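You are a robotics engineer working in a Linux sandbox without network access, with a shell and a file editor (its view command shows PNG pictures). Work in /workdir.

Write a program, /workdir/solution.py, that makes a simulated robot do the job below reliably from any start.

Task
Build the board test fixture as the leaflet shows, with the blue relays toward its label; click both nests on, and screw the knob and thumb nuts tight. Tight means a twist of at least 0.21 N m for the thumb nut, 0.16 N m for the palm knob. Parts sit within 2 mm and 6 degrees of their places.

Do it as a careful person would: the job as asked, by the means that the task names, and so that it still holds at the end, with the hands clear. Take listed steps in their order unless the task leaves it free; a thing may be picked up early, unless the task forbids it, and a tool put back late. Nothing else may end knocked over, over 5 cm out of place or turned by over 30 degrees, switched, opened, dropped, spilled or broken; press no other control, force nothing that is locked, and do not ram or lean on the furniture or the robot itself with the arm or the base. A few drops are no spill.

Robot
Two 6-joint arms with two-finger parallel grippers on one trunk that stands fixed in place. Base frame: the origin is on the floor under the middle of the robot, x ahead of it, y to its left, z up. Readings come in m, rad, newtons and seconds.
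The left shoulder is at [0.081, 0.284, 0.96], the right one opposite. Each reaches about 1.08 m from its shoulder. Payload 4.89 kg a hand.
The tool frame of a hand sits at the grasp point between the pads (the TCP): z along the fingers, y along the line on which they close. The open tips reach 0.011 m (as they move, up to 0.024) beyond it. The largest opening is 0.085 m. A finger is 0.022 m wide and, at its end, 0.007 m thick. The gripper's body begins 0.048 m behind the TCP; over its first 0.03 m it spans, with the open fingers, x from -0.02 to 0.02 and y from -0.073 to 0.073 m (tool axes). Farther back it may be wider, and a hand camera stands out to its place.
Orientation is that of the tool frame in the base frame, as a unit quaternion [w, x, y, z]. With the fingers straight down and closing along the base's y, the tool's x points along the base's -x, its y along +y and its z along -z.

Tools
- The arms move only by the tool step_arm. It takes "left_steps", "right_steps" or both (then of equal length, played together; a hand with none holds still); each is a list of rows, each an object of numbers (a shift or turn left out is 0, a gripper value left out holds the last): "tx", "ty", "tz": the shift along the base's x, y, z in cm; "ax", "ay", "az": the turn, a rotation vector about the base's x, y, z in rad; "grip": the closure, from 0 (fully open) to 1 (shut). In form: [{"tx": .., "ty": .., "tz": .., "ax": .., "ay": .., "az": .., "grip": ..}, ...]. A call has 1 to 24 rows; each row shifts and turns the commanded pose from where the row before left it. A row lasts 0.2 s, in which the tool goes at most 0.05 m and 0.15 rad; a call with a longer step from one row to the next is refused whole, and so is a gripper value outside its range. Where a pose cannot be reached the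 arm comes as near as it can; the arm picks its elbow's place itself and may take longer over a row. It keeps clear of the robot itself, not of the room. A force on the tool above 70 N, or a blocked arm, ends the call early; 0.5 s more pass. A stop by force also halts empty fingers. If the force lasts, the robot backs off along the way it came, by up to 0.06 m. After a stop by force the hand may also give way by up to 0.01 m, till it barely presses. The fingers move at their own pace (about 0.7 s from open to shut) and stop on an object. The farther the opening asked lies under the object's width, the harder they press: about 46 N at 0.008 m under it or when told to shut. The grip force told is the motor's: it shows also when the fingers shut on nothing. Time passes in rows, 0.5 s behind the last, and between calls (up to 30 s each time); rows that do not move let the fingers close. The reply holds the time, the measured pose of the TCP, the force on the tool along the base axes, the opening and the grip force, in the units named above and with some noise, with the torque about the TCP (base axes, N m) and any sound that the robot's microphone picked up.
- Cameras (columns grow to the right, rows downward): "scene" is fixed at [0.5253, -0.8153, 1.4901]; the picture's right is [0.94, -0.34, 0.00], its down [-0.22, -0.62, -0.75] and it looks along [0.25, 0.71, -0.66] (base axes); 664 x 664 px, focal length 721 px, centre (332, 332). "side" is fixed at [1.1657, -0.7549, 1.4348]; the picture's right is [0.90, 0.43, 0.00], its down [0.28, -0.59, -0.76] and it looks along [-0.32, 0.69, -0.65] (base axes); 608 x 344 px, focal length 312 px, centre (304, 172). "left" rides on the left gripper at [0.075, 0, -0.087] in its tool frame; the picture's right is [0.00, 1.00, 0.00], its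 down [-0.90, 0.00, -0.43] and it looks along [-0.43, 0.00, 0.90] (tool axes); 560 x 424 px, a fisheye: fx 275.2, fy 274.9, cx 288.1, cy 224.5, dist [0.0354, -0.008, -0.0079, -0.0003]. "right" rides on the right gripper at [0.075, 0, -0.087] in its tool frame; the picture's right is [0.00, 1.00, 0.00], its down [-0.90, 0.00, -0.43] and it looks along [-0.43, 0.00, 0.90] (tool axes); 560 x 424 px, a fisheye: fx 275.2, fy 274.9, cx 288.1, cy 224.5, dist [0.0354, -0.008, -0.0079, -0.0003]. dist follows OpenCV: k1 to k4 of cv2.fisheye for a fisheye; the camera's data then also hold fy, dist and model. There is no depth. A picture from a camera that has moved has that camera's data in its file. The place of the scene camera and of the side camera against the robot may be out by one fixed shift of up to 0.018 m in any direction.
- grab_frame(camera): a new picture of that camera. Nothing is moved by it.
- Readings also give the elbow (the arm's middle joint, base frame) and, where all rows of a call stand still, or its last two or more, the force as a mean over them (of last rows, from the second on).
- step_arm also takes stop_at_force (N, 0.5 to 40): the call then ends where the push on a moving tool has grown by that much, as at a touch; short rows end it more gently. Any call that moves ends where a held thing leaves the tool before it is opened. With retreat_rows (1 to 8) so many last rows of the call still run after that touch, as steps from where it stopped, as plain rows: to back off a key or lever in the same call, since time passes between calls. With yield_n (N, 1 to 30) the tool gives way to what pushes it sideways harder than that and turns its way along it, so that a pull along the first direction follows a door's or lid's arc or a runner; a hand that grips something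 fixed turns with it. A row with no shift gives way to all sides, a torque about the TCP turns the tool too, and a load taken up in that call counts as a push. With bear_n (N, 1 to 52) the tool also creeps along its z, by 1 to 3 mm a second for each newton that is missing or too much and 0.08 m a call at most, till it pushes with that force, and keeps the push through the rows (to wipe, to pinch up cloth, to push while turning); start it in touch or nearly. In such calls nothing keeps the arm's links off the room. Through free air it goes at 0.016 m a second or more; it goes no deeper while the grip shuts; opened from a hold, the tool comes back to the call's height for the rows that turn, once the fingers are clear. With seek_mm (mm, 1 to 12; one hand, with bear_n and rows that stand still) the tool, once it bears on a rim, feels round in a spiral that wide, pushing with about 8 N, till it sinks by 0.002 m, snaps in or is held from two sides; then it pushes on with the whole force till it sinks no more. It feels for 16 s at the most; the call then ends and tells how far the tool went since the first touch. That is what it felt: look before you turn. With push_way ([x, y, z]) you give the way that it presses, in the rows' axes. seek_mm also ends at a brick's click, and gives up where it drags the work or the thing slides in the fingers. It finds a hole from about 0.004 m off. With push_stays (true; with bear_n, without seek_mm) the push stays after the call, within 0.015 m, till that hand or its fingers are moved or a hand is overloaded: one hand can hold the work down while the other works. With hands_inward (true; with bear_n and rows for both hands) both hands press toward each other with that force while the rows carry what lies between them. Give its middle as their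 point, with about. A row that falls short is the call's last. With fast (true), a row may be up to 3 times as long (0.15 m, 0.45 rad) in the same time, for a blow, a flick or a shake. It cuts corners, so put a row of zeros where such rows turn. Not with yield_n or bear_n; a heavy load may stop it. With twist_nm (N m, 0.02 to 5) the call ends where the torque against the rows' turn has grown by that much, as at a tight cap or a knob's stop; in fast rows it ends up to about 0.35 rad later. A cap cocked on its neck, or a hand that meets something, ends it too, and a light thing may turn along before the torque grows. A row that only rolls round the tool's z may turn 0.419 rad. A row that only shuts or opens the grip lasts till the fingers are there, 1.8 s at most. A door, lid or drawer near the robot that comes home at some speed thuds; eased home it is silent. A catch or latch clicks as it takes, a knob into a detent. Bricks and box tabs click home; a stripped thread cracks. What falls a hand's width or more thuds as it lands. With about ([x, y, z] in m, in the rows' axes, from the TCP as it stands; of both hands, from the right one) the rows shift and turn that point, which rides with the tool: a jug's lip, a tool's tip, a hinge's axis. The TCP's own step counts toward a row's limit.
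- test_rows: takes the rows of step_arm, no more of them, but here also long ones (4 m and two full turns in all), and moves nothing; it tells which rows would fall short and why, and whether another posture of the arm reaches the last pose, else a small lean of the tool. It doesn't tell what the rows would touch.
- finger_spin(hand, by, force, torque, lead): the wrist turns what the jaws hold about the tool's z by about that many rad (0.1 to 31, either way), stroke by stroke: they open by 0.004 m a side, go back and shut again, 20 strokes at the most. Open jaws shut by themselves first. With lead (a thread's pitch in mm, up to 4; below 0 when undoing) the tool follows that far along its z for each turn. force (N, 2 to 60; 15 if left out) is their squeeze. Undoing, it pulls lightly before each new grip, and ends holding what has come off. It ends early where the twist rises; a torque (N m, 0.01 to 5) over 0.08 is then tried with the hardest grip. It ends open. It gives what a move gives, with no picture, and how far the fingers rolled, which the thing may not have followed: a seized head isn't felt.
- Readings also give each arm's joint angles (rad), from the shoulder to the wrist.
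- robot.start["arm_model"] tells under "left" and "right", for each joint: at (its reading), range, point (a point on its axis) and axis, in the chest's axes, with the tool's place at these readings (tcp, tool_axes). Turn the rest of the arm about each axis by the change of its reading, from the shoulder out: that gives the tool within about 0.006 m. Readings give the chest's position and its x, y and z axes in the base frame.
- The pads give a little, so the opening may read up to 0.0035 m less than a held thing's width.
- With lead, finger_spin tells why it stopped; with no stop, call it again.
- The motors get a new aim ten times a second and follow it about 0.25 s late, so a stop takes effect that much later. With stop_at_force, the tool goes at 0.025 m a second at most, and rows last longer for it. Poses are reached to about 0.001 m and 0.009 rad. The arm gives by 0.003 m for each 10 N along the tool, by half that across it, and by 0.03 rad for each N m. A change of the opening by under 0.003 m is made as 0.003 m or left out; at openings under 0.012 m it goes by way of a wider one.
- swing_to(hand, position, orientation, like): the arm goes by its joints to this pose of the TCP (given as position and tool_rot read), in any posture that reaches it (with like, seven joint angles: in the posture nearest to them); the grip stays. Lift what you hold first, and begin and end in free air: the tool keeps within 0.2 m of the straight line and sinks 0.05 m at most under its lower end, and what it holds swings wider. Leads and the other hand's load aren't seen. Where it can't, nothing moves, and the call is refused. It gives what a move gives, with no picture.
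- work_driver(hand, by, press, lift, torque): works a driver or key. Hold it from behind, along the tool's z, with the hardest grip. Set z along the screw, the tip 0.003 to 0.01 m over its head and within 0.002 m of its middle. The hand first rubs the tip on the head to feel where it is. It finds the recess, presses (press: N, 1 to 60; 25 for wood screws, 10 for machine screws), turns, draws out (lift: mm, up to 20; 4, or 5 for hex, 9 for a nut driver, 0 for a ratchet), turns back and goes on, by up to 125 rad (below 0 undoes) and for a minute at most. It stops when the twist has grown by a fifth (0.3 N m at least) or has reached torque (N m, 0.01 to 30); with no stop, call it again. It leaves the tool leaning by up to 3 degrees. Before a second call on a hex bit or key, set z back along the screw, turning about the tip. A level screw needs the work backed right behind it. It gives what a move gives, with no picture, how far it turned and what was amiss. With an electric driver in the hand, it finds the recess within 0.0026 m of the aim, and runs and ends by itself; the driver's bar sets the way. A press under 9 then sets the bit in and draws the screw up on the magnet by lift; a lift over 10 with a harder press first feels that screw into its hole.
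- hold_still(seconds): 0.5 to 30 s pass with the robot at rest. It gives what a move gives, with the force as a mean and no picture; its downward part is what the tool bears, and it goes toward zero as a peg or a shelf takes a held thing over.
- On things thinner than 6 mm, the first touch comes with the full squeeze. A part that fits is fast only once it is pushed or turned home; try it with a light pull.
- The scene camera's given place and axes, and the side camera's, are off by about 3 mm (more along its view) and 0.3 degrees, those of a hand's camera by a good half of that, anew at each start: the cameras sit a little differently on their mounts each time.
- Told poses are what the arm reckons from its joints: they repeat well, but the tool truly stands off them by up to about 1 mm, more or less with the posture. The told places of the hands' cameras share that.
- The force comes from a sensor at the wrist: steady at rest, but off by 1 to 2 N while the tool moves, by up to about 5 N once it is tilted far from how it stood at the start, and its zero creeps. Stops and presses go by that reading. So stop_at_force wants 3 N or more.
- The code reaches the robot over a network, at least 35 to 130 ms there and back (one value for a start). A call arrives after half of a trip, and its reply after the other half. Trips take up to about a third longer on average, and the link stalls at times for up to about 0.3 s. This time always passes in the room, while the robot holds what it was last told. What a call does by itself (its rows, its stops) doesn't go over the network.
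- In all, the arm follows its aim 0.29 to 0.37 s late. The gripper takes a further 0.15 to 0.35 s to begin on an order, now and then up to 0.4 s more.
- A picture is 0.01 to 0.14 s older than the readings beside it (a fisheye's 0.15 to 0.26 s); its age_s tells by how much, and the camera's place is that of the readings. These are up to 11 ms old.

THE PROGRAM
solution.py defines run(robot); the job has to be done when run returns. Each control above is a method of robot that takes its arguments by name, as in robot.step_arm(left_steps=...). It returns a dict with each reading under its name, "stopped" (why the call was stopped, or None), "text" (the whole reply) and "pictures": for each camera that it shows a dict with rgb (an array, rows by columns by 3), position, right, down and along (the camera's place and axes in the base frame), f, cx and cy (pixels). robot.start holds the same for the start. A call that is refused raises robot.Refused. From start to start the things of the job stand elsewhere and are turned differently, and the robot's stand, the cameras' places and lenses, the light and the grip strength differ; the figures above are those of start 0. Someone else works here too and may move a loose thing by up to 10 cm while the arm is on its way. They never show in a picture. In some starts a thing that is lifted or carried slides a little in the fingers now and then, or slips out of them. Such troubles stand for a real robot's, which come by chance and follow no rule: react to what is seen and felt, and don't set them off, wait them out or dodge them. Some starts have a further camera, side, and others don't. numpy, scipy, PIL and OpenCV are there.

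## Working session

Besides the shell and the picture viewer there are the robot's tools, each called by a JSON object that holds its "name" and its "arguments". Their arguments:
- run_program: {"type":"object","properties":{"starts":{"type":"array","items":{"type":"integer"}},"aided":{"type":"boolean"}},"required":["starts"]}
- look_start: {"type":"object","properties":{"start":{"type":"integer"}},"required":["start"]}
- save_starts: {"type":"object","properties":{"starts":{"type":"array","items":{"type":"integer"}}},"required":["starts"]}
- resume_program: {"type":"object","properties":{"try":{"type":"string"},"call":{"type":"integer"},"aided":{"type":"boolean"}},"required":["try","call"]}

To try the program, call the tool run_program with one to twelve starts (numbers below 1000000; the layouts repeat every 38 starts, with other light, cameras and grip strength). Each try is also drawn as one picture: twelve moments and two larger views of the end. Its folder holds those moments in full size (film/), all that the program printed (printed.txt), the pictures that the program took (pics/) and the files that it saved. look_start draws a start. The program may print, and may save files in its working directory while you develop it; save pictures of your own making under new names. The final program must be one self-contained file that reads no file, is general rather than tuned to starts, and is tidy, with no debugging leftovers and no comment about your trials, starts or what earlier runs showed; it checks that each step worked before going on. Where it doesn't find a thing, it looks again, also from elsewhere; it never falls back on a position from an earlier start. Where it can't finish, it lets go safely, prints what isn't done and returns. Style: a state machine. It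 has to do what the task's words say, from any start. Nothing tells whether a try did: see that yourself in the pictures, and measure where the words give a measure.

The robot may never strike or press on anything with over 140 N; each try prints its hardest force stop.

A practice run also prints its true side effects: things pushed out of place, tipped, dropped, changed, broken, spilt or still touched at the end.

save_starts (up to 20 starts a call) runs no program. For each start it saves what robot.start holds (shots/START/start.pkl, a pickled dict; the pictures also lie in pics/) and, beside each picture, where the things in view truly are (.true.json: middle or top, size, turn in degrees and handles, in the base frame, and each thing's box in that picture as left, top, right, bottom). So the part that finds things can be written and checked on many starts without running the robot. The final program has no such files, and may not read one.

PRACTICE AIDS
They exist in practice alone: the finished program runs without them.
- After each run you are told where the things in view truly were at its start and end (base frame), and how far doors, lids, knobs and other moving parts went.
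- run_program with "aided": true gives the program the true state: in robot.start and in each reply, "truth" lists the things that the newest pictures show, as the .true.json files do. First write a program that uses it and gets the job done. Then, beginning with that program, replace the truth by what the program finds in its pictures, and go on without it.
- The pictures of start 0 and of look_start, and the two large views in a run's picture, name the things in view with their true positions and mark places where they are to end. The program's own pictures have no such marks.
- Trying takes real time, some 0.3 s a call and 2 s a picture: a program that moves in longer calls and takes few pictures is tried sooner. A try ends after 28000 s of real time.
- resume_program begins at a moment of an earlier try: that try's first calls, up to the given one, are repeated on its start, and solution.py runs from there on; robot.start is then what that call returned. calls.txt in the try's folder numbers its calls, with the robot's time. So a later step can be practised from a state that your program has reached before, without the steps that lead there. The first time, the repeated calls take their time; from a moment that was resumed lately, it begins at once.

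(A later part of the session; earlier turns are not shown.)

View /workdir/v/a.png

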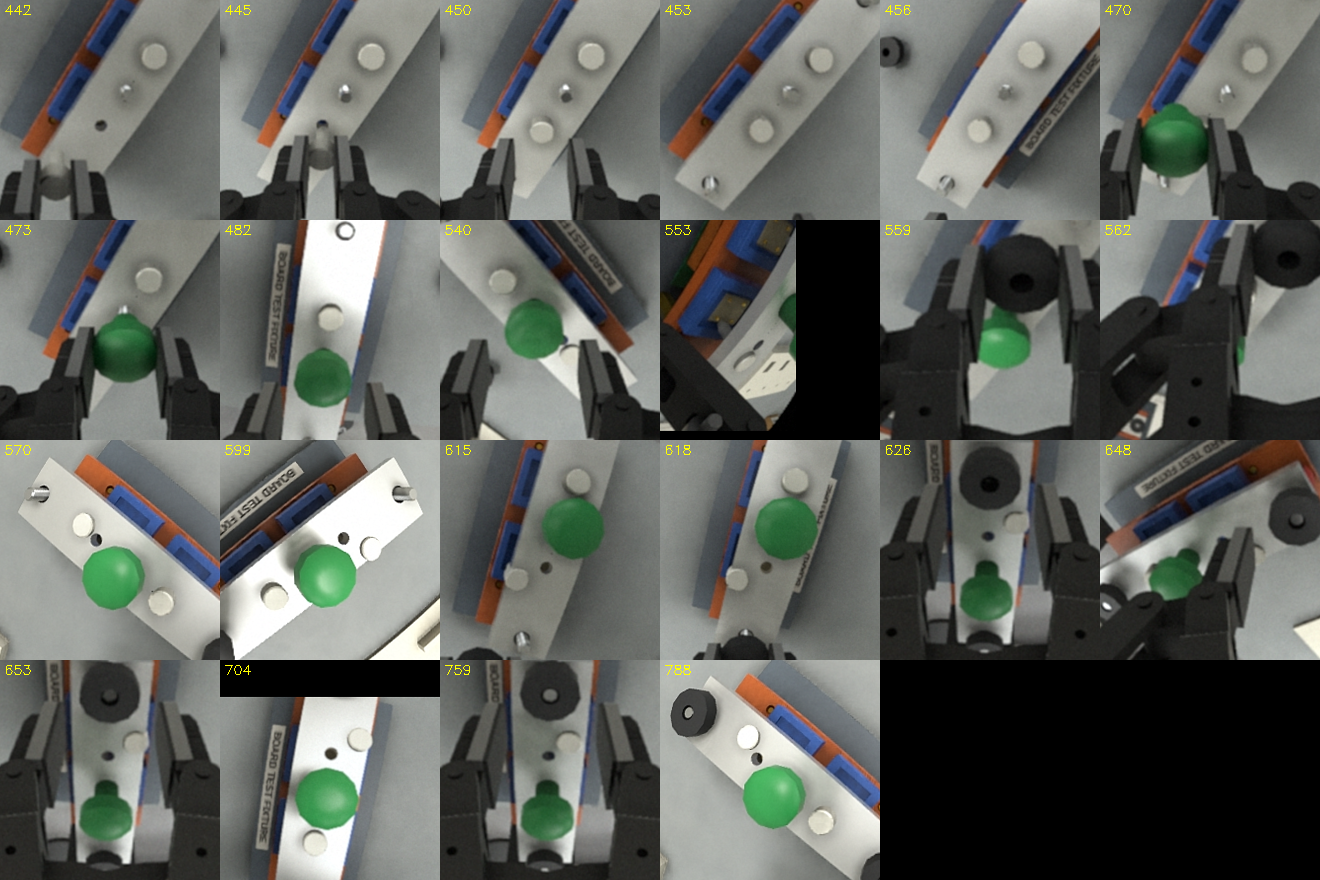

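```bash
cd /workdir && ls runs | tail -15 && d=$(ls -d runs/042_*296*) && ls $d && tail -40 $d/printed.txt && wc -l $d/calls.txt
```

```text
041_start292
041_start293
041_start294
042_start295
042_start296
042_start297
042_start298
042_start299
042_start300
042_start301
042_start302
042_start303
042_start304
042_start305
042_start321
calls.txt
film
film.png
keep
printed.txt
solution.py
The fixture is built.
746 runs/042_start296/calls.txt
```

```bash
cd /workdir && cat src/h_job.py
```

```text
# ---------------------------------------------------------------- the job

# Where the hands first look for the leaflet: x, y and heading of the left hand, then of the right.
LOOKOUTS = (((0.5, 0.28, 0), (0.55, -0.5, -0.3)), ((0.66, 0.17, -0.3), (0.7, -0.2, 0)),
            ((0.6, 0.25, 0.4), (0.62, -0.38, -0.7)), ((0.5, 0.1, 0), (0.45, -0.3, -0.2)))
# Where a thing that is looked at lies in the tool's axes; searches also give the columns and rows of their grid.
OVERVIEW = (0.02, 0, 0.21)
SEARCHES = ((5, 2, (0.05, 0.03, 0.19)), (9, 4, (0.03, 0, 0.11)))
CLOSE_UPS = ((0.025, 0.04, 0.085), (0.025, -0.04, 0.085))
ROUND_ABOUT = ((0.03, 0.07, 0.15), (0.03, -0.07, 0.15), (0.1, 0, 0.13), (-0.01, 0, 0.12))
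MOST_SETBACKS, MOST_SETBACKS_IN_ALL = 16, 90
SNUG_TWIST, EASED, SLACK = 0.2, 2.2, 7.0


class Job:
    """A state machine: each state does one step, checks it, and returns the next state."""

    def __init__(self, robot):
        self.arms, self.world = Arms(robot), World()
        self.hand = self.kind = self.part = self.plan = self.seat = self.last_seen = None
        self.holding = self.shaken = self.lost = self.finished = False
        self.views, self.shunned, self.missed, self.unsearched = [], [], [], []
        self.free_thread = self.setbacks = self.setbacks_in_all = 0

    def run(self):
        state = self.find_bench
        while state and self.patience() > -12:
            try:
                state = state()
            except Exception as trouble:
                print(f"{state.__name__}: {trouble}")
                self.setbacks, self.setbacks_in_all = self.setbacks + 1, self.setbacks_in_all + 1
                state = self.recover
        missing = [kind.name for kind in STEPS for _ in self.world.free_seats(kind)]
        print("The fixture is built." if self.finished else "Not done: " + ", ".join([*missing, "tightening the nuts"]))

    def patience(self):
        return min(MOST_SETBACKS - self.setbacks, MOST_SETBACKS_IN_ALL - self.setbacks_in_all)

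    # ------------------------------------------------------------ states: finding

    def find_bench(self):
        for lookout in LOOKOUTS:
            self.arms.play({hand: self.arms.path(hand, [tool_pose((x, y, 1.06), heading) @ turn(-0.4 * Y)] * 3)
                            for hand, (x, y, heading) in zip(HANDS, lookout)})
            self.views += [self.arms.look(hand) for hand in HANDS]
            if len(self.views) > 2:
                self.world.find_furniture(self.views)
                if match(LEAFLET, self.world.leaflet, self.views) > 0.38:
                    return self.survey
        return None

    def survey(self):
        """Looks over all the bench, and notes what stands there."""
        world = self.world
        for spot in self.bench_spots(5, 2):
            self.views += self.peek(spot, OVERVIEW)
        for index, view in enumerate(self.views):
            self.views[index] = self.arms.develop(view.hand, view.picture, view.tool, view.width)
        world.find_furniture(self.views)
        world.scenery = [(LEAFLET, world.leaflet), *find_cartons(self.views, world.top)]
        world.update(self.views, KINDS.values())
        return self.choose

    def choose(self):
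        """Picks the next part, first of all one that has fallen on the fixture."""
        world, kind = self.world, self.world.due
        if kind is not self.kind:
            self.kind, self.shunned, self.missed, self.unsearched, self.setbacks = kind, [], [], [], 0
        if self.patience() <= 0:
            return self.withdraw
        if self.lost:
            return self.follow
        if not world.base or kind and not world.all(kind):
            return self.search
        if not kind:
            return self.level
        self.part = max(world.all(kind), key=lambda part: (min(part.score, CERTAIN) + 0.1 * world.on_fixture(part)
                                                           - 0.06 * self.failures(part)))
        return self.audit if self.shaken and not world.on_fixture(self.part) else self.study

    def follow(self):
        """Looks round the place where a part went missing."""
        self.lost = False
        self.scan([(self.last_seen, offset) for offset in ROUND_ABOUT], lambda: not self.world.lacks(self.kind))
        return self.choose

    def search(self):
        """Looks over all the bench, outward from where a part last went missing, and then again from lower down."""
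        world = self.world
        if not self.unsearched:
            start = self.bench_spots(1, 1)[0] if self.last_seen is None else self.last_seen
            for columns, rows, offset in SEARCHES:
                spots = sorted(self.bench_spots(columns, rows), key=lambda spot: np.linalg.norm(spot - start))
                self.unsearched += [(spot, offset) for spot in spots]
        if self.scan(self.unsearched, lambda: world.base and (self.holding or not self.kind or world.all(self.kind))):
            return self.carry if self.holding else self.choose
        world.fringe += 0.06
        self.setbacks += MOST_SETBACKS // 3
        raise Setback("nothing found")

    def study(self):
        """Looks closely at the chosen part and its neighbours, and plans how to move it."""
        world, kind, spot = self.world, self.kind, self.part.middle
        draft = plan_move(world, self.part, self.shunned)
        world.forget(self.part)
        misses = sum(np.linalg.norm(missed - spot) < 0.025 for missed in self.missed)
        world.update(self.close_ups(spot, [draft.hand] if draft else HANDS, first=misses), [kind], spot)
        world.try_pose(kind, self.part.pose, self.views)
        part = min(world.all(kind), key=lambda part: np.linalg.norm(part.middle - spot), default=None)
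        if not world.base or not part or np.linalg.norm(part.middle - spot) > 0.025:
            self.setbacks += 0.5
            self.missed.append(spot)
            self.last_seen, self.lost = spot, self.part.score > CERTAIN and world.lacks(kind)
            return self.choose
        part.pose = with_faces_told(kind.shape, part.pose, self.part.pose, self.views)
        self.part, seat = part, world.seat_under(part)
        if seat is not None and part.score > CERTAIN:
            return self.fasten(seat, (inverse(world.base.pose @ seat) @ part.pose)[2, 3])
        attempt, by_way_of_bench = self.failures(part) % 4, self.shaken and kind.long
        self.shaken = world.on_fixture(part)
        self.plan = (attempt < 2 and not by_way_of_bench and plan_move(world, part, self.shunned)
                     or plan_move(world, part, self.shunned, righting=0.05 if attempt or self.shaken else 1))
        return self.grasp if self.plan and attempt < 3 else self.push

    # ------------------------------------------------------------ states: moving a part

    def grasp(self):
        plan, part, arms = self.plan, self.part, self.arms
        shape, others = part.kind.shape, self.world.bodies(part)
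        self.shunned.append(plan.pick)
        arms.jaws(plan.hand, plan.opening)
        self.travel(plan.hand, raised(plan.pick, 0.035))
        views, own = [*self.views, self.look()], part.pose[:3, :3]
        spin = 0.01 if part.kind.symmetry == ROUND else 3
        pose = fit(shape, part.pose, views, leeway((2, 2, 1), (0.3, 0.3, spin), own), 3 * MM, others)
        pose = fit(shape, pose, views[-1:], leeway((0.4, 0.4, 0.05), (0.01, 0.01, 0.01)), 2 * MM, others)
        if match(shape, pose, views[-1:], others) < 0.4 * part.score:
            self.last_seen = part.middle
            raise Setback(f"the {part.kind.name} has moved")
        pick = pose @ inverse(part.pose) @ plan.pick
        self.go(raised(pick, 0.03), pick, stride=0.01, stop_at_force=6)
        arms.expect_at(plan.hand, pick, 3.5 * MM)
        arms.jaws(plan.hand, plan.grip.width - 10 * MM)
        if abs(arms.width(plan.hand) - plan.grip.width) > 3.5 * MM:
            raise Setback(f"the fingers missed the {part.kind.name}")
        plan.hold = shift((inverse(arms.tool(plan.hand)) @ pick)[:3, 3] * (1, 0, 1)) @ plan.hold
        self.world.forget(part)
        self.holding = True
        if self.go(raised(arms.aim[plan.hand], 0.03), stride=0.01, stop_at_force=12):
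            self.holding = False
            self.world.things.append(part)
            raise Setback(f"the {part.kind.name} is stuck")
        return self.carry if plan.goal.seat is not None else self.set_down

    def push(self):
        """Pushes a part that cannot be gripped toward the open, with the tips of the shut fingers."""
        hand, *course = plan_push(self.world, self.part, self.shunned)
        self.shunned.append(shift(self.part.middle))
        if not hand:
            raise Setback(f"no way to get at the {self.kind.name}")
        start, end, way = course
        self.shunned.append(start)
        self.arms.jaws(hand, 0)
        self.travel(hand, start)
        self.go(end, stride=5 * MM, stop_at_force=9)
        self.rise()
        self.part.pose = shift(way / 2) @ self.part.pose
        self.setbacks += 0.5
        return self.choose

    def carry(self):
        """Brings the part beside its seat, to see the fixture as it now stands, and then over it."""
        world, kind = self.world, self.kind
        if not world.base:
            return self.search
        if not self.aim_at(seat_goals(world, kind)):
            return self.set_down
        hover = self.over_goal((kind.lead_in + 15) * MM)
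        inward = np.sign(hover[:3, 1] @ (ARM_AXIS[self.hand] - hover[:3, 3])) or 1
        self.cross(self.hand, hover @ shift(Y * inward * (0.7 * kind.shape.radius + 0.015)))
        self.views = [self.look()]
        if not self.track_base(self.views, 7 * MM):
            return self.search
        self.travel(self.hand, self.over_goal((kind.lead_in + 5) * MM))
        self.views.append(self.look())
        return self.insert if self.track_base(self.views, 2.5 * MM) else self.search

    def insert(self):
        """Lowers the part onto its seat, and feels for the seat if it stops too high."""
        kind, rest = self.kind, self.kind.rest * MM
        highest = max(rest, min(place_lifts(Space(self.world), self.plan, self.plan.goal))) + 2.2 * MM
        self.go(self.over_goal((kind.lead_in + 2) * MM))
        for _ in range(3):
            if not self.lower(self.height_over_goal() - rest, 5 if kind.twist else 8):
                raise Setback(f"the {kind.name} met no seat")
            if self.height_over_goal() < highest:
                return self.push_home if kind.clicks else self.release
            self.arms.bear(self.hand, 12, seek_mm=3.5)
            self.expect_held()
            if kind.drop > 5:
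                highest = max(highest, (kind.lead_in - 8) * MM)
        raise Setback(f"the {kind.name} does not go in")

    def push_home(self):
        for force in (18, 28, 36):
            if not self.has_clicked():
                self.arms.bear(self.hand, force)
        return self.release

    def release(self):
        height = self.height_over_goal()
        self.let_go()
        self.world.things.append(self.part)
        return self.fasten(self.plan.goal.seat, height)

    def set_down(self):
        """Stands the held part on a free place of the bench."""
        part, near = self.part, self.plan.goal.pose[:3, 3]
        self.cross(self.hand, self.arms.aim[self.hand])
        self.look()
        if not self.aim_at(bench_goals(self.world, Space(self.world), part.kind, near)):
            raise Setback(f"no place for the {part.kind.name}")
        self.world.unsafe.append(self.plan.goal.pose[:3, 3])
        self.travel(self.hand, self.over_goal(10 * MM))
        self.world.unsafe.pop()
        self.lower(10 * MM, 4)
        self.let_go(-self.arms.aim[self.hand][:3, 2] * max(0.03, part.kind.shape.radius))
        part.pose = self.plan.goal.pose
        self.world.things.append(part)
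        self.setbacks += 0.5
        return self.choose

    # ------------------------------------------------------------ states: fastening

    def fasten(self, seat, height):
        """Chooses the state that follows once a part stands at some height over its seat."""
        self.seat, self.free_thread = seat, height - 1.4 * MM
        self.part.pose = self.world.base.pose @ seat
        if self.kind.clicks and not self.has_clicked():
            return self.press_on
        return self.screw if self.kind.twist else self.check

    def press_on(self):
        """Presses a nest's rim down with the finger tips until it clicks."""
        plan = plan_move(self.world, self.part, [])
        if not plan:
            raise Setback("no way to press on the nest")
        self.arms.jaws(plan.hand, plan.grip.width - 11 * MM)
        self.travel(plan.hand, raised(plan.pick, 0.025))
        self.lower(0.015, 8)
        for force in (25, 40, 52):
            if not self.has_clicked():
                self.arms.bear(self.hand, force)
        self.rise(0.04 * Z)
        if not self.has_clicked():
            self.setbacks += 2
            raise Setback("the nest does not click")
        return self.check

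    def screw(self):
        """Spins a knob or nut down its free thread; the nuts are tightened once both are on."""
        with self.turning(self.kind, self.seat) as part:
            part.spin(self.free_thread)
            if len(self.kind.places) == 1 and not part.tighten():
                raise Setback(f"the {self.kind.name} does not stay tight")
        return self.check

    def check(self):
        """Looks whether the part sits in its place."""
        self.world.forget(self.part)
        self.world.assemble([*self.world.fitted, (self.kind, self.seat)])
        self.confirm(self.kind, self.seat, [self.look()])
        return self.choose

    def audit(self):
        """Looks whether a mishap has knocked anything out of its seat, as long as no plate holds it there."""
        world = self.world
        if world.fitted and not any(kind.long for kind, _ in world.fitted):
            views = self.close_ups(world.base.middle, HANDS, first=len(CLOSE_UPS), count=3)
            if not self.track_base(views, 7 * MM):
                return self.search
            for kind, seat in world.fitted:
                self.confirm(kind, seat, views)
        self.shaken = False
        return self.choose

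    def level(self):
        """Runs one nut down till it bears and eases it, so that the plates cannot tip far under the other one."""
        with self.turning(*self.world.fitted[-1]) as nut:
            nut.drive(SNUG_TWIST)
            nut.ease(EASED)
        return self.tighten

    def tighten(self):
        """Tightens the other nut, and then each in turn, feeling whether it stays tight."""
        with self.turning(*self.world.fitted[-2]) as nut:
            nut.ease(EASED)
            nut.drive(nut.kind.twist + TWIST_RESERVE / 2)
        held = []
        for kind, seat in reversed(self.world.fitted[-2:]):
            with self.turning(kind, seat) as nut:
                held.append(nut.tighten())
        self.finished = all(held)
        self.setbacks += MOST_SETBACKS // 4
        return self.withdraw if self.finished or self.patience() <= 2 else self.slacken

    def slacken(self):
        """Frees nuts that have jammed before both were tight."""
        for kind, seat in self.world.fitted[-2:]:
            with self.turning(kind, seat) as nut:
                nut.ease(SLACK)
        return self.level

    # ------------------------------------------------------------ states: troubles and the end

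    def recover(self):
        """Backs the hand off upward, and has a part that it still holds put down."""
        self.shaken = True
        if self.hand and not self.holding and self.arms.reading[self.hand + "_grasp_force"] > 5:
            self.arms.jaws(self.hand, self.arms.width(self.hand) + 8 * MM)
        if self.patience() < -3:
            return self.withdraw
        if self.hand:
            self.cross(self.hand, raised(self.arms.aim[self.hand], 0.02))
        if not self.world.scenery:
            return self.find_bench
        return self.set_down if self.holding else self.choose

    def withdraw(self):
        """Takes the hand clear; a part that it still holds is first lowered until it rests on something."""
        if self.holding:
            self.lower(self.arms.aim[self.hand][2, 3] - BENCH, 5)
            self.let_go()
        self.cross(self.hand, PARKED[self.hand])
        return None

    # ------------------------------------------------------------ moves

    def go(self, *goals, **options):
        stopped = self.arms.move(self.hand, *goals, **options)
        if "leant on" in self.arms.reading["text"]:
            self.world.berth = min(self.world.berth + 0.012, 0.1)
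        self.expect_held()
        return stopped

    def expect_held(self):
        """Notices a lost part and notes where to look for it."""
        slipped = "left the tool" in (self.arms.reading["stopped"] or "")
        if self.holding and (slipped or self.arms.width(self.hand) < self.plan.grip.width - 5 * MM):
            self.holding, self.lost, self.unsearched = False, True, []
            self.last_seen = np.r_[self.arms.tool(self.hand)[:2, 3], BENCH + 0.02]
            self.shunned.pop()
            raise Setback(f"the {self.part.kind.name} slipped out")

    def cross(self, hand, goal):
        """Takes a hand over everything to above a pose, with the other hand out of its way."""
        if hand != self.hand and goal is not PARKED[hand]:
            self.cross(OTHER[hand], PARKED[OTHER[hand]])
        self.hand = hand
        bodies = [(hand_shape(round(self.arms.width(hand), 2)), frame()), *self.load()]
        outline = np.vstack([apply(pose, cloud(shape, 0.02)) for shape, pose in bodies])
        route = Space(self.world).route(hand, self.arms.aim[hand], goal, outline)
        for leg in route[:1], route[1:]:
            if np.abs(gap(self.arms.aim[hand], leg[-1])).max() > 2 * MM:
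                self.go(*leg)
                self.arms.expect_at(hand, leg[-1])

    def travel(self, hand, goal):
        self.cross(hand, goal)
        if np.abs(gap(self.arms.aim[hand], goal)[:3]).max() > MM:
            self.go(goal, stride=0.02, stop_at_force=8)
            self.arms.expect_at(hand, goal)

    def lower(self, distance, force):
        """Goes straight down, a little farther than needed, and tells whether the tool met something."""
        return self.go(raised(self.arms.aim[self.hand], -distance - 9 * MM), stride=3 * MM, stop_at_force=force)

    def rise(self, by=0.03 * Z):
        self.go(within_reach(self.hand, shift(by) @ self.arms.aim[self.hand]), stride=0.01)

    def let_go(self, retreat=0.03 * Z):
        self.arms.jaws(self.hand, self.plan.release)
        self.holding = False
        self.rise(retreat)

    def aim_at(self, goals):
        """Chooses among goals for the part as it now lies in the hand."""
        plan = cheapest(Space(self.world), self.part.kind, [replace(self.plan, cost=0, taken=True)], goals)
        self.plan = plan or self.plan
        return plan

    def over_goal(self, height):
        goal = self.plan.goal
        if goal.seat is not None:
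            goal.pose = self.world.base.pose @ goal.seat
        return raised(goal.pose, height) @ inverse(self.plan.hold)

    def height_over_goal(self):
        return self.arms.tool(self.hand)[2, 3] - self.over_goal(0)[2, 3]

    def has_clicked(self):
        return self.arms.clicks > sum(kind.clicks for kind, _ in self.world.fitted)

    @contextmanager
    def turning(self, kind, seat):
        """Sets the open fingers round a knob or nut, and takes them off it afterwards."""
        base = self.world.base.pose
        hand, stroke = plan_stroke(self.world, kind, seat)
        self.arms.jaws(hand, kind.grips[0].width + 9 * MM)
        self.travel(hand, raised(stroke[0], 0.03))
        if not self.track_base([self.look()], 3 * MM):
            raise Setback("the fixture has moved")
        turning = Turning(self.arms, hand, kind, self.world.base.pose @ inverse(base) @ stroke)
        self.go(raised(turning.poses[0], 0.025), turning.poses[0], stride=0.01, stop_at_force=6)
        self.arms.expect_at(hand, turning.poses[0], 2.5 * MM)
        yield turning
        turning.open()
        self.rise()

    # ------------------------------------------------------------ looks

    def load(self):
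        return [(self.part.kind.shape, self.plan.hold)] if self.holding else []

    def look(self):
        """Takes a picture, and sees in it how a held part lies in the fingers."""
        view = self.arms.look(self.hand, self.load())
        if self.holding:
            self.plan.hold = seen_in_hand(self.part.kind, self.plan.hold, view, self.world.bodies())
        return view

    def peek(self, target, offset, hands=HANDS, earlier=()):
        """A list with the view of a target, or an empty one if no hand gets a view of it."""
        found = Space(self.world).viewpoint([self.hand] if self.holding else hands, target, offset, earlier)
        if not found:
            return []
        if not self.holding and self.arms.width(found[0]) < OPEN - MM:
            self.cross(found[0], self.arms.aim[found[0]])
            self.arms.jaws(found[0], OPEN)
        self.cross(*found)
        return [self.look()]

    def close_ups(self, spot, hands, first=0, count=2):
        """Some views of a spot, from the first viewpoints that can be reached."""
        self.views = []
        for offset in np.roll(CLOSE_UPS + ROUND_ABOUT, -first, axis=0):
            if len(self.views) < count:
                self.views += self.peek(spot, offset, hands, self.views)
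        return self.views

    def scan(self, stations, found):
        """Works off a list of places to look at until what is missing is found, and tells whether it was."""
        views = []
        while stations:
            views = views[-2:] + self.peek(*stations.pop(0), earlier=views[-2:])
            self.world.update(views, [self.kind] * (not self.holding))
            if found():
                return True
        return False

    def confirm(self, kind, seat, views):
        """Looks closer at a fitted part that views leave in doubt, and counts it as loose if it is not in its seat."""
        world, spot = self.world, apply(self.world.base.pose @ seat, kind.shape.middle)
        if not world.sits(kind, seat, views, 0.55):
            views = self.close_ups(spot, HANDS)
            if not self.track_base(views, 3 * MM) or not world.sits(kind, seat, views, 0.33):
                world.assemble([done for done in world.fitted if done[1] is not seat])
                self.last_seen, self.lost, self.unsearched = spot, True, []
                raise Setback(f"the {kind.name} is not in its place")

    def track_base(self, views, search):
        """Refits the fixture; forgets it if it is no longer there."""
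        base = self.world.base
        shape, others = base.kind.shape, self.world.bodies(base)
        base.pose = fit(shape, aligned(base.pose, Z, Z), views, leeway((5, 5, 1), (0.2, 0.2, 2)), search, others)
        if match(shape, base.pose, views, others) < 0.4:
            self.world.forget(base)
        return self.world.base

    def bench_spots(self, columns, rows):
        """Points that cover the bench, in a zigzag from left to right."""
        across, back = (np.arange(columns) + 0.5) / columns * 1.1 - 0.55, (np.arange(rows) + 0.5) / rows * 0.48 - 0.33
        return [apply(self.world.top, np.array([x, y, 0])) for k, x in enumerate(across) for y in back[::(-1) ** k]]

    def failures(self, part):
        reach = 0.01 + part.kind.shape.radius / 2
        return sum(np.linalg.norm((pick[:3, 3] - part.middle)[:2]) < reach for pick in self.shunned)


def run(robot):
    Job(robot).run()
```

```bash
cd /workdir && cat src/g_turning.py && cat src/g_plan.py
```

```text
# ---------------------------------------------------------------- turning a knob or nut

FINE_STEP = STROKE_STEP / 2
LEAD_PER_RAD = 1.1 * MM / (2 * np.pi)
GIVE_PER_NEWTON = np.array([0.07, 0.07, 0.15]) * MM
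TWIST_RESERVE = 0.24


class Turning:
    """A hand at a knob or nut, which it turns either way along a stroke, taking a new grip where that ends."""

    def __init__(self, arms, hand, kind, stroke):
        self.arms, self.hand, self.kind, self.width = arms, hand, kind, kind.grips[0].width
        fine = [nudged(a, gap(a, b) * share) for a, b in zip(stroke, stroke[1:]) for share in (0, 0.5)]
        self.poses = np.array([raised(pose, (len(fine) - k) * FINE_STEP * LEAD_PER_RAD) for k, pose in enumerate(fine)])
        self.at = self.turned = 0
        self.idle, self.give = None, np.zeros(3)

    def spin(self, depth):
        """Runs the part down a length of free thread, fast and with a light grip."""
        goal, pace = self.turned + int(depth / LEAD_PER_RAD / FINE_STEP), 6 if self.poses[0, 2, 2] < -0.999 else 2
        while goal - self.turned > 6 and not self.turn(goal - self.turned, pace, 3.3 * MM, twist_nm=0.25):
            pass
        self.open()

    def drive(self, twist):
        """Turns on, in small steps wherever the thread resists, until the wrist feels about that twist at rest."""
        wary, farthest = 6, self.turned + 60 / FINE_STEP
        while self.turned < farthest:
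            stopped = self.turn(1) if wary else self.turn(20, twist_nm=0.15)
            if self.twist() >= twist:
                return
            straining = abs(self.twist()) > 0.2
            wary = 9 if stopped or straining else max(wary - 1, 0)
            twist -= 0.001 * straining
        raise Setback(f"the {self.kind.name} does not tighten")

    def ease(self, angle):
        """Turns back by an angle, counted from where the part is no longer tight."""
        start, farthest = self.turned, self.turned - 20 / FINE_STEP
        while self.turned > max(start - angle / FINE_STEP, farthest):
            self.turn(-8)
            start = self.turned if abs(self.twist()) > 0.25 else start

    def tighten(self):
        """Tightens the part and tells whether it took its due twist to turn it back a little on the way."""
        self.drive(self.kind.twist + TWIST_RESERVE)
        for _ in range(8):
            if self.twist() > -self.kind.twist:
                self.turn(-1)
        held = self.twist() <= -self.kind.twist
        self.drive(self.kind.twist + TWIST_RESERVE)
        return held

    def twist(self):
        return (self.arms.wrench(self.hand) - self.idle)[5]

    def turn(self, steps, pace=2, squeeze=10 * MM, **options):
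        """Turns by up to some fine steps, giving way to what pushes the hand, and tells whether it was stopped."""
        first, last = (0, len(self.poses) - 1)[::np.sign(steps)]
        if abs(last - self.at) < min(abs(steps), 3):
            self.open()
            self.roll(first, pace)
            if np.abs(gap(self.poses[first], self.arms.tool(self.hand))[:3]).max() > MM:
                self.roll(first)
            self.arms.expect_at(self.hand, self.poses[first], 2.5 * MM)
        if self.idle is None:
            self.pinch(squeeze)
        start, push = self.at, (self.arms.wrench(self.hand) - self.idle)[:3]
        self.give = np.clip(self.give + push * GIVE_PER_NEWTON, -2 * MM, 2 * MM)
        stopped = self.roll(np.clip(start + steps, 0, len(self.poses) - 1), pace, **options)
        self.turned += (self.at - start) or np.sign(steps)
        return stopped

    def roll(self, to, pace=2, **options):
        way = pace if to > self.at else -pace
        poses = shift(self.give) @ self.poses[[*range(self.at + way, to, way), to, to]]
        stopped = self.arms.play({self.hand: poses}, fast=pace > 2, **options)
        behind = Posture(self.hand, self.poses).roll - Posture(self.hand, self.arms.tool(self.hand)).roll
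        self.at = np.abs(behind).argmin() if stopped else to
        return stopped

    def pinch(self, squeeze):
        self.idle = self.arms.wrench(self.hand)
        self.arms.jaws(self.hand, self.width - squeeze)
        if self.arms.width(self.hand) < self.width - 4.5 * MM:
            raise Setback(f"the fingers missed the {self.kind.name}")

    def open(self):
        if self.idle is not None:
            self.arms.jaws(self.hand, self.width + 9 * MM)
        self.idle, self.give = None, np.zeros(3)


# ---------------------------------------------------------------- planning a grasp

# From roomy to tight: the gap between each open pad and the part, the margin round the hand in mm, and the cost.
ROOM = ((6 * MM, 4, 0), (4 * MM, 2, 0.4), (2.5 * MM, 1, 1.2), (1.5 * MM, 0, 3))
TILTS = np.array([0, 5, -5, 10, -10, 16, -16, 22, -22, 30, -30, 38, -38, 45, -45, 52, -52]) * DEG
STROKE_STEP = 0.14


@dataclass(eq=False)
class Goal:
    """Where a part is to go: onto a seat (in the base's axes), or onto the bench to be gripped anew."""
    pose: np.ndarray
    seat: np.ndarray = None
    cost: float = 0


@dataclass(eq=False)
class Plan:
    """How to move a part; hold is its pose in the tool's axes and pick the tool's pose when it shuts."""
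    hand: str
    grip: Grip
    hold: np.ndarray
    pick: np.ndarray
    cost: float
    opening: float = OPEN
    goal: Goal = None
    release: float = OPEN
    taken: bool = False


def holding(grip, pose, tilt, sign=1):
    """The tool's pose on a grip of a part, coming from above and tilted about the line of closing."""
    closing = sign * pose[:3, :3] @ grip.axis
    down = unit(closing * closing[2] - Z)
    square = frame(np.column_stack([np.cross(closing, down), closing, down]), apply(pose, grip.middle))
    return square @ turn(Y * tilt) @ shift(Z * (9 * MM - tip_length(grip.width)))


@lru_cache(32)
def jaw_sweep(width, opening):
    """The points of the hand, shut on a width and open, with a little added under all but the pads."""
    points = np.vstack([cloud(hand_shape(width)), cloud(hand_shape(opening))])
    return points + 3 * MM * Z * (points[:, 2:] < -0.015)


def lift_needed(space, grip, tool, opening, margin):
    """How far a tool must rise to clear what is round it."""
    return max(0, space.lift(apply(tool, jaw_sweep(grip.width, opening)), margin) + 1.5 * MM)


def too_deep(grip, hold):
    """How far the finger tips reach past the depth that a grip allows."""
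    tips = np.array([(8, 0, 0), (-8, 0, 0), (11, 0, -3.4), (-11, 0, -3.4)]) * MM + Z * tip_length(grip.width)
    depths = (apply(inverse(hold), tips) - grip.middle)[:, 2] * np.sign(hold[2, 2])
    return max(0, depths.max() - grip.depth)


def gripped_higher(plan, tool, lift):
    """The plan with the pads slid up on the part, as they stand at a tool pose."""
    up = tool[2, :3] * (1, 0, 1)
    step = up * lift / (up @ up)
    return replace(plan, hold=shift(-step) @ plan.hold, pick=plan.pick @ shift(step))


def total_cost(plan):
    """A plan's cost and, until the part is taken, that of the share of its grip's faces that the pads miss."""
    x, _, z = (apply(plan.hold, plan.grip.face) - Z * tip_length(plan.grip.width)).T / MM
    cover = 1 if plan.taken else np.mean((z < -0.9) & (np.abs(x) < 10) & (np.abs(x) + 0.88 * z < 6.5))
    return plan.cost + 3 * (1 - cover) if cover > 0.33 else np.inf


def possible_picks(part, hand):
    kind, pose = part.kind, part.pose
    if kind.symmetry == ROUND:
        pose = pose @ turn(Z * np.arctan2(pose[2, 1], pose[2, 0]))
    signs = (1, -1) if kind.symmetry == 1 else (1,)
    cants = (0,) if kind.symmetry == ROUND else np.arange(-12, 13, 4) * DEG
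    for end, spin, grip, sign in itertools.product(kind.ends(pose), kind.spins(), kind.grips, signs):
        if abs((end @ spin)[2, :3] @ grip.axis) < (0.45 if kind.symmetry == ROUND else 0.88):
            for tilt, cant in itertools.product(TILTS, cants):
                tool, tips = holding(grip, end @ spin, tilt, sign), Z * (tip_length(grip.width) - grip.depth)
                yield Plan(hand, grip, inverse(tool) @ end @ spin, tool @ shift(tips) @ turn(X * cant) @ shift(-tips),
                           45 * abs(cant) + 40 * abs(grip.middle[0]) + 0.5 * (grip is not kind.grips[0]))


def cleared_pick(space, shape, plan):
    """The best opening and depth with which to take a part, provided that the rest of it is not in the way."""
    options, least = [], too_deep(plan.grip, plan.hold) * (abs((plan.pick @ plan.hold)[2, 2]) > 0.9)
    for spare, margin, cost in ROOM:
        opening = plan.grip.width + 2 * spare
        lift = max(least, lift_needed(space, plan.grip, plan.pick, opening, margin))
        options.append(replace(gripped_higher(plan, plan.pick, lift), opening=opening, cost=plan.cost + cost))
    plan = min(options, key=total_cost)
    fingers = apply(inverse(plan.hold), cloud(hand_shape(plan.grip.width + 2 * MM)))
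    fingers = fingers[np.linalg.norm(fingers - shape.middle, axis=1) < shape.radius]
    return replace(plan, cost=np.inf) if any(solid.contains(fingers).any() for solid in shape.solids) else plan


def place_lifts(space, plan, goal):
    tool = goal.pose @ inverse(plan.hold)
    return [lift_needed(space, plan.grip, tool, plan.grip.width + 2 * spare, margin) for spare, margin, _ in ROOM]


def cleared_place(kind, plan, goal, lifts):
    """The best way to fit the hand in at a goal: by letting go early or, before the pick, by gripping higher."""
    options = []
    drop = (max(15 * plan.taken, 8 * kind.long) if goal.seat is None else kind.drop + 1.5 * plan.taken) * MM
    for (spare, _, cost), lift in zip(ROOM, lifts):
        placed = replace(plan, goal=goal, release=plan.grip.width + 2 * spare)
        for early in {min(lift, drop), 0}:
            if not plan.taken or lift == early:
                higher = gripped_higher(placed, goal.pose @ inverse(plan.hold), lift - early)
                options.append(replace(higher, cost=plan.cost + cost + 400 * early))
    return min(options, key=total_cost, default=replace(plan, cost=np.inf))


def cheapest(space, kind, plans, goals):
    """The best pairing of one hand's picks with goals, or None; clearances are worked out only as needed."""
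    def strain(tools, height):
        return np.maximum(space.strain(plans[0].hand, tools), space.strain(plans[0].hand, raised(tools, height)))

    if plans and not plans[0].taken:
        strains = strain(np.array([plan.pick for plan in plans]), 0.035)
        plans = [replace(plan, cost=plan.cost + cost) for plan, cost in zip(plans, strains) if cost < np.inf]
    if not plans or not goals:
        return None
    places = np.array([goal.pose for goal in goals]) @ inverse(np.array([plan.hold for plan in plans]))[:, None]
    placing = 1.5 * strain(places, (kind.lead_in + 6) * MM) + [goal.cost for goal in goals]
    bounds = placing + [[plan.cost] for plan in plans]
    chosen, least, picks, lifts = None, 999, {}, {}
    for i, k in zip(*np.unravel_index(np.argsort(bounds, None), bounds.shape)):
        if bounds[i, k] > least - 0.1:
            break
        if i not in picks:
            plan = plans[i] if plans[i].taken else cleared_pick(space, kind.shape, plans[i])
            picks[i] = plan, total_cost(plan), (plan.hold.round(4) + 0).tobytes()
        plan, cost, hold = picks[i]
        if cost + placing[i, k] < least - 0.1:
            if (hold, k) not in lifts:
                lifts[hold, k] = place_lifts(space, plan, goals[k])
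            plan = cleared_place(kind, replace(plan, cost=plan.cost + placing[i, k]), goals[k], lifts[hold, k])
            if total_cost(plan) >= least:
                continue
            if plan.taken or lift_needed(space, plan.grip, plan.pick, plan.opening, 0) < 0.7 * MM:
                chosen, least = plan, total_cost(plan)
    return chosen


def seat_goals(world, kind):
    return [Goal(world.base.pose @ seat, seat) for seat in world.turned_seats(kind)]


def tipped(shape, tip):
    """The pose of a shape that stood with its middle over the origin, and is tipped over an edge of its foot."""
    corners = apply(turn(tip), shape.corners)
    foot = corners[:, 2] < corners[:, 2].min() + 0.5 * MM
    return shift((shape.corners[foot] * (1, 1, 0) - corners[foot]).mean(0)) @ turn(tip)


def bench_goals(world, space, kind, near, righting=1):
    """Poses on free places within both hands' reach, by preference upright or with the top toward the robot."""
    shape, goals = kind.shape, []
    spots = apply(world.top, grid(np.arange(-0.5, 0.5, 0.01), np.arange(shape.radius - 0.27, 0.03, 0.01), [0]))
    remoteness = np.max([np.linalg.norm(spots - ARM_AXIS[hand], axis=1) for hand in HANDS], 0)
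    bother = (15 * np.maximum(remoteness - 0.78, 0) + np.linalg.norm(spots - near, axis=1)
              + sum(5 * (np.linalg.norm((spots - spot)[:, :2], axis=1) < shape.radius + 0.02) for spot in world.unsafe))
    axes, overturned = ((X, -X), (147 * X, -147 * X)) if kind.long else ((X, -X, Y, -Y), (180 * X,))
    tips = [0 * X, *overturned, *(angle * axis for angle in (50, 78, 86) for axis in axes)]
    for heading in (turn(Z * yaw * DEG) for yaw in range(0, 360, 30)):
        footprint = spots[:, None] + apply(heading, cloud(shape, 0.02))
        crowding = sum(weight * (space.under(footprint, margin).max(1) > BENCH + MM)
                       for margin, weight in ((10, 30), (25, 4), (45, 3), (70, 1)))
        spot, trouble = spots[np.argmin(crowding + bother)], np.min(crowding + bother)
        for tip in tips:
            pose = shift(spot) @ heading @ tipped(shape, tip * DEG)
            height = apply(pose, cloud(shape))[:, 2].mean() - BENCH
            facing = max(pose[:2, 2] @ unit(spot[:2]), -0.5)
            goals.append(Goal(pose, cost=trouble + righting * (tip @ tip / 300 + 300 * height + 5 * facing)))
    return goals


def plan_move(world, part, shunned, righting=None):
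    """The best plan to take a part to a seat or, with a weight for righting it, to a free place.

    Picks like the shunned ones come last.
    """
    space = Space(world, part)
    goals = bench_goals(world, space, part.kind, part.middle, righting) if righting else seat_goals(world, part.kind)
    options = []
    for hand in HANDS:
        plans = list(possible_picks(part, hand))
        for plan, pick in itertools.product(plans, shunned):
            plan.cost += 2 * (np.abs((plan.pick - pick) * (1, 1, 1, 15)).max() < 0.3)
        options.append(cheapest(space, part.kind, plans, goals))
    return min(filter(None, options), key=total_cost, default=None)


def ways_out(world, part):
    """Level shifts that a part is free to make, each with the room that it would then have, the roomiest first."""
    points, others, ways = apply(part.pose, cloud(part.kind.shape)), world.bodies(part), []
    sunk = np.minimum(distance_to(others, points), 0) - 1.5 * MM
    space = Space(world, part)
    for heading in np.arange(0, 360, 20) * DEG:
        steps = np.arange(1, 11)[:, None] * 4 * MM * turn(Z * heading)[:3, 0]
        free = list(itertools.takewhile(lambda step: (distance_to(others, points + step) > sunk).all(), steps))
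        if len(free) > 1 and world.on_bench(part.middle + 2 * free[-1]):
            walls = np.array([space.under(part.middle + free[-1], margin) for margin in (10, 20, 30, 40, 55)])
            ways.append((0.1 * len(free) - np.sqrt(ramp(walls - points[:, 2].min(), 0, 0.06)).sum(), free[-1]))
    return ranked(ways)


def plan_push(world, part, shunned):
    """A hand, poses of its shut fingers before and after they push a part into the open, and the part's shift."""
    without, including, options = Space(world, part), Space(world), []
    outline = cloud(hand_shape(0), 3 * MM)
    outline = np.vstack([outline[outline[:, 2] > 0.016], cloud(hand_shape(0), 12 * MM)])
    leans = [0 * X, *(turn(Z * way)[:3, 0] * lean for lean, way in grid((15, 32, 50), range(0, 360, 45)) * DEG)]
    for (merit, way), share in itertools.product(ways_out(world, part)[:9], (0.5, 1)):
        behind = share * ((part.middle - apply(part.pose, part.kind.shape.corners)) @ unit(way)).max() + 7 * MM
        line = part.middle - behind * unit(way) + np.linspace(-6 * MM * unit(way), way, 8)
        turns = [tool_pose((0, 0, 0), np.arctan2(way[1], way[0]) + heading * DEG, lean) @ shift(-Z * tip_length(0))
                 for heading in range(0, 360, 45) for lean in leans]
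        tools = np.array([shift(point) @ turns for point in line])
        swept = apply(tools, outline)
        touch = including.lift(swept, 1)
        lift = np.maximum(without.lift(swept, 2).max(0), touch[0]) + 2 * MM
        tools[..., 2, 3] += lift
        bite = touch.max(0) - lift
        costs = (3 * ramp(bite, 8 * MM, 2 * MM) + 0.5 * np.abs(tools[0, :, :3, 0] @ unit(way))
                 + sum(np.abs((tools[0] - tried) * (1, 1, 1, 50)).max((1, 2)) < 0.5 for tried in shunned))
        for hand in HANDS:
            cost = np.where(bite > 2 * MM, costs + 0.3 * without.strain(hand, tools[[0, -1]]).max(0), np.inf)
            options.append((merit - cost.min(), hand, *tools[[0, -1], cost.argmin()], way))
    return best(option for option in options if np.isfinite(option[0]))[1:]


def plan_stroke(world, kind, seat):
    """A hand and the longest run of its tool poses that turn a seated knob or nut clockwise, leaning if it must."""
    grip, seated, space, options = kind.grips[0], world.base.pose @ seat, Space(world), []
    clockwise = np.array([turn(-Z * angle) for angle in np.arange(0, 13, STROKE_STEP)])
    for hand, tilt in itertools.product(HANDS, TILTS[:11]):
        tool = holding(grip, seated, tilt)
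        tool = raised(tool, too_deep(grip, inverse(tool) @ seated))
        tools = seated @ clockwise @ inverse(seated) @ tool
        free = (np.isfinite(space.strain(hand, tools) + space.strain(hand, raised(tools, 0.03)))
                & (space.lift(apply(tools, cloud(hand_shape(grip.width + 9 * MM))), 2) < -MM))
        run = max(np.split(np.arange(len(free)), np.flatnonzero(~free)), key=len)[1:]
        if len(run) > 4:
            options.append((len(run) / (1 + 6 * abs(tilt)) - space.strain(hand, tools[run]).mean(), hand, tools[run]))
    if not options:
        raise Setback(f"no way to turn the {kind.name}")
    return best(options)[1:]
```

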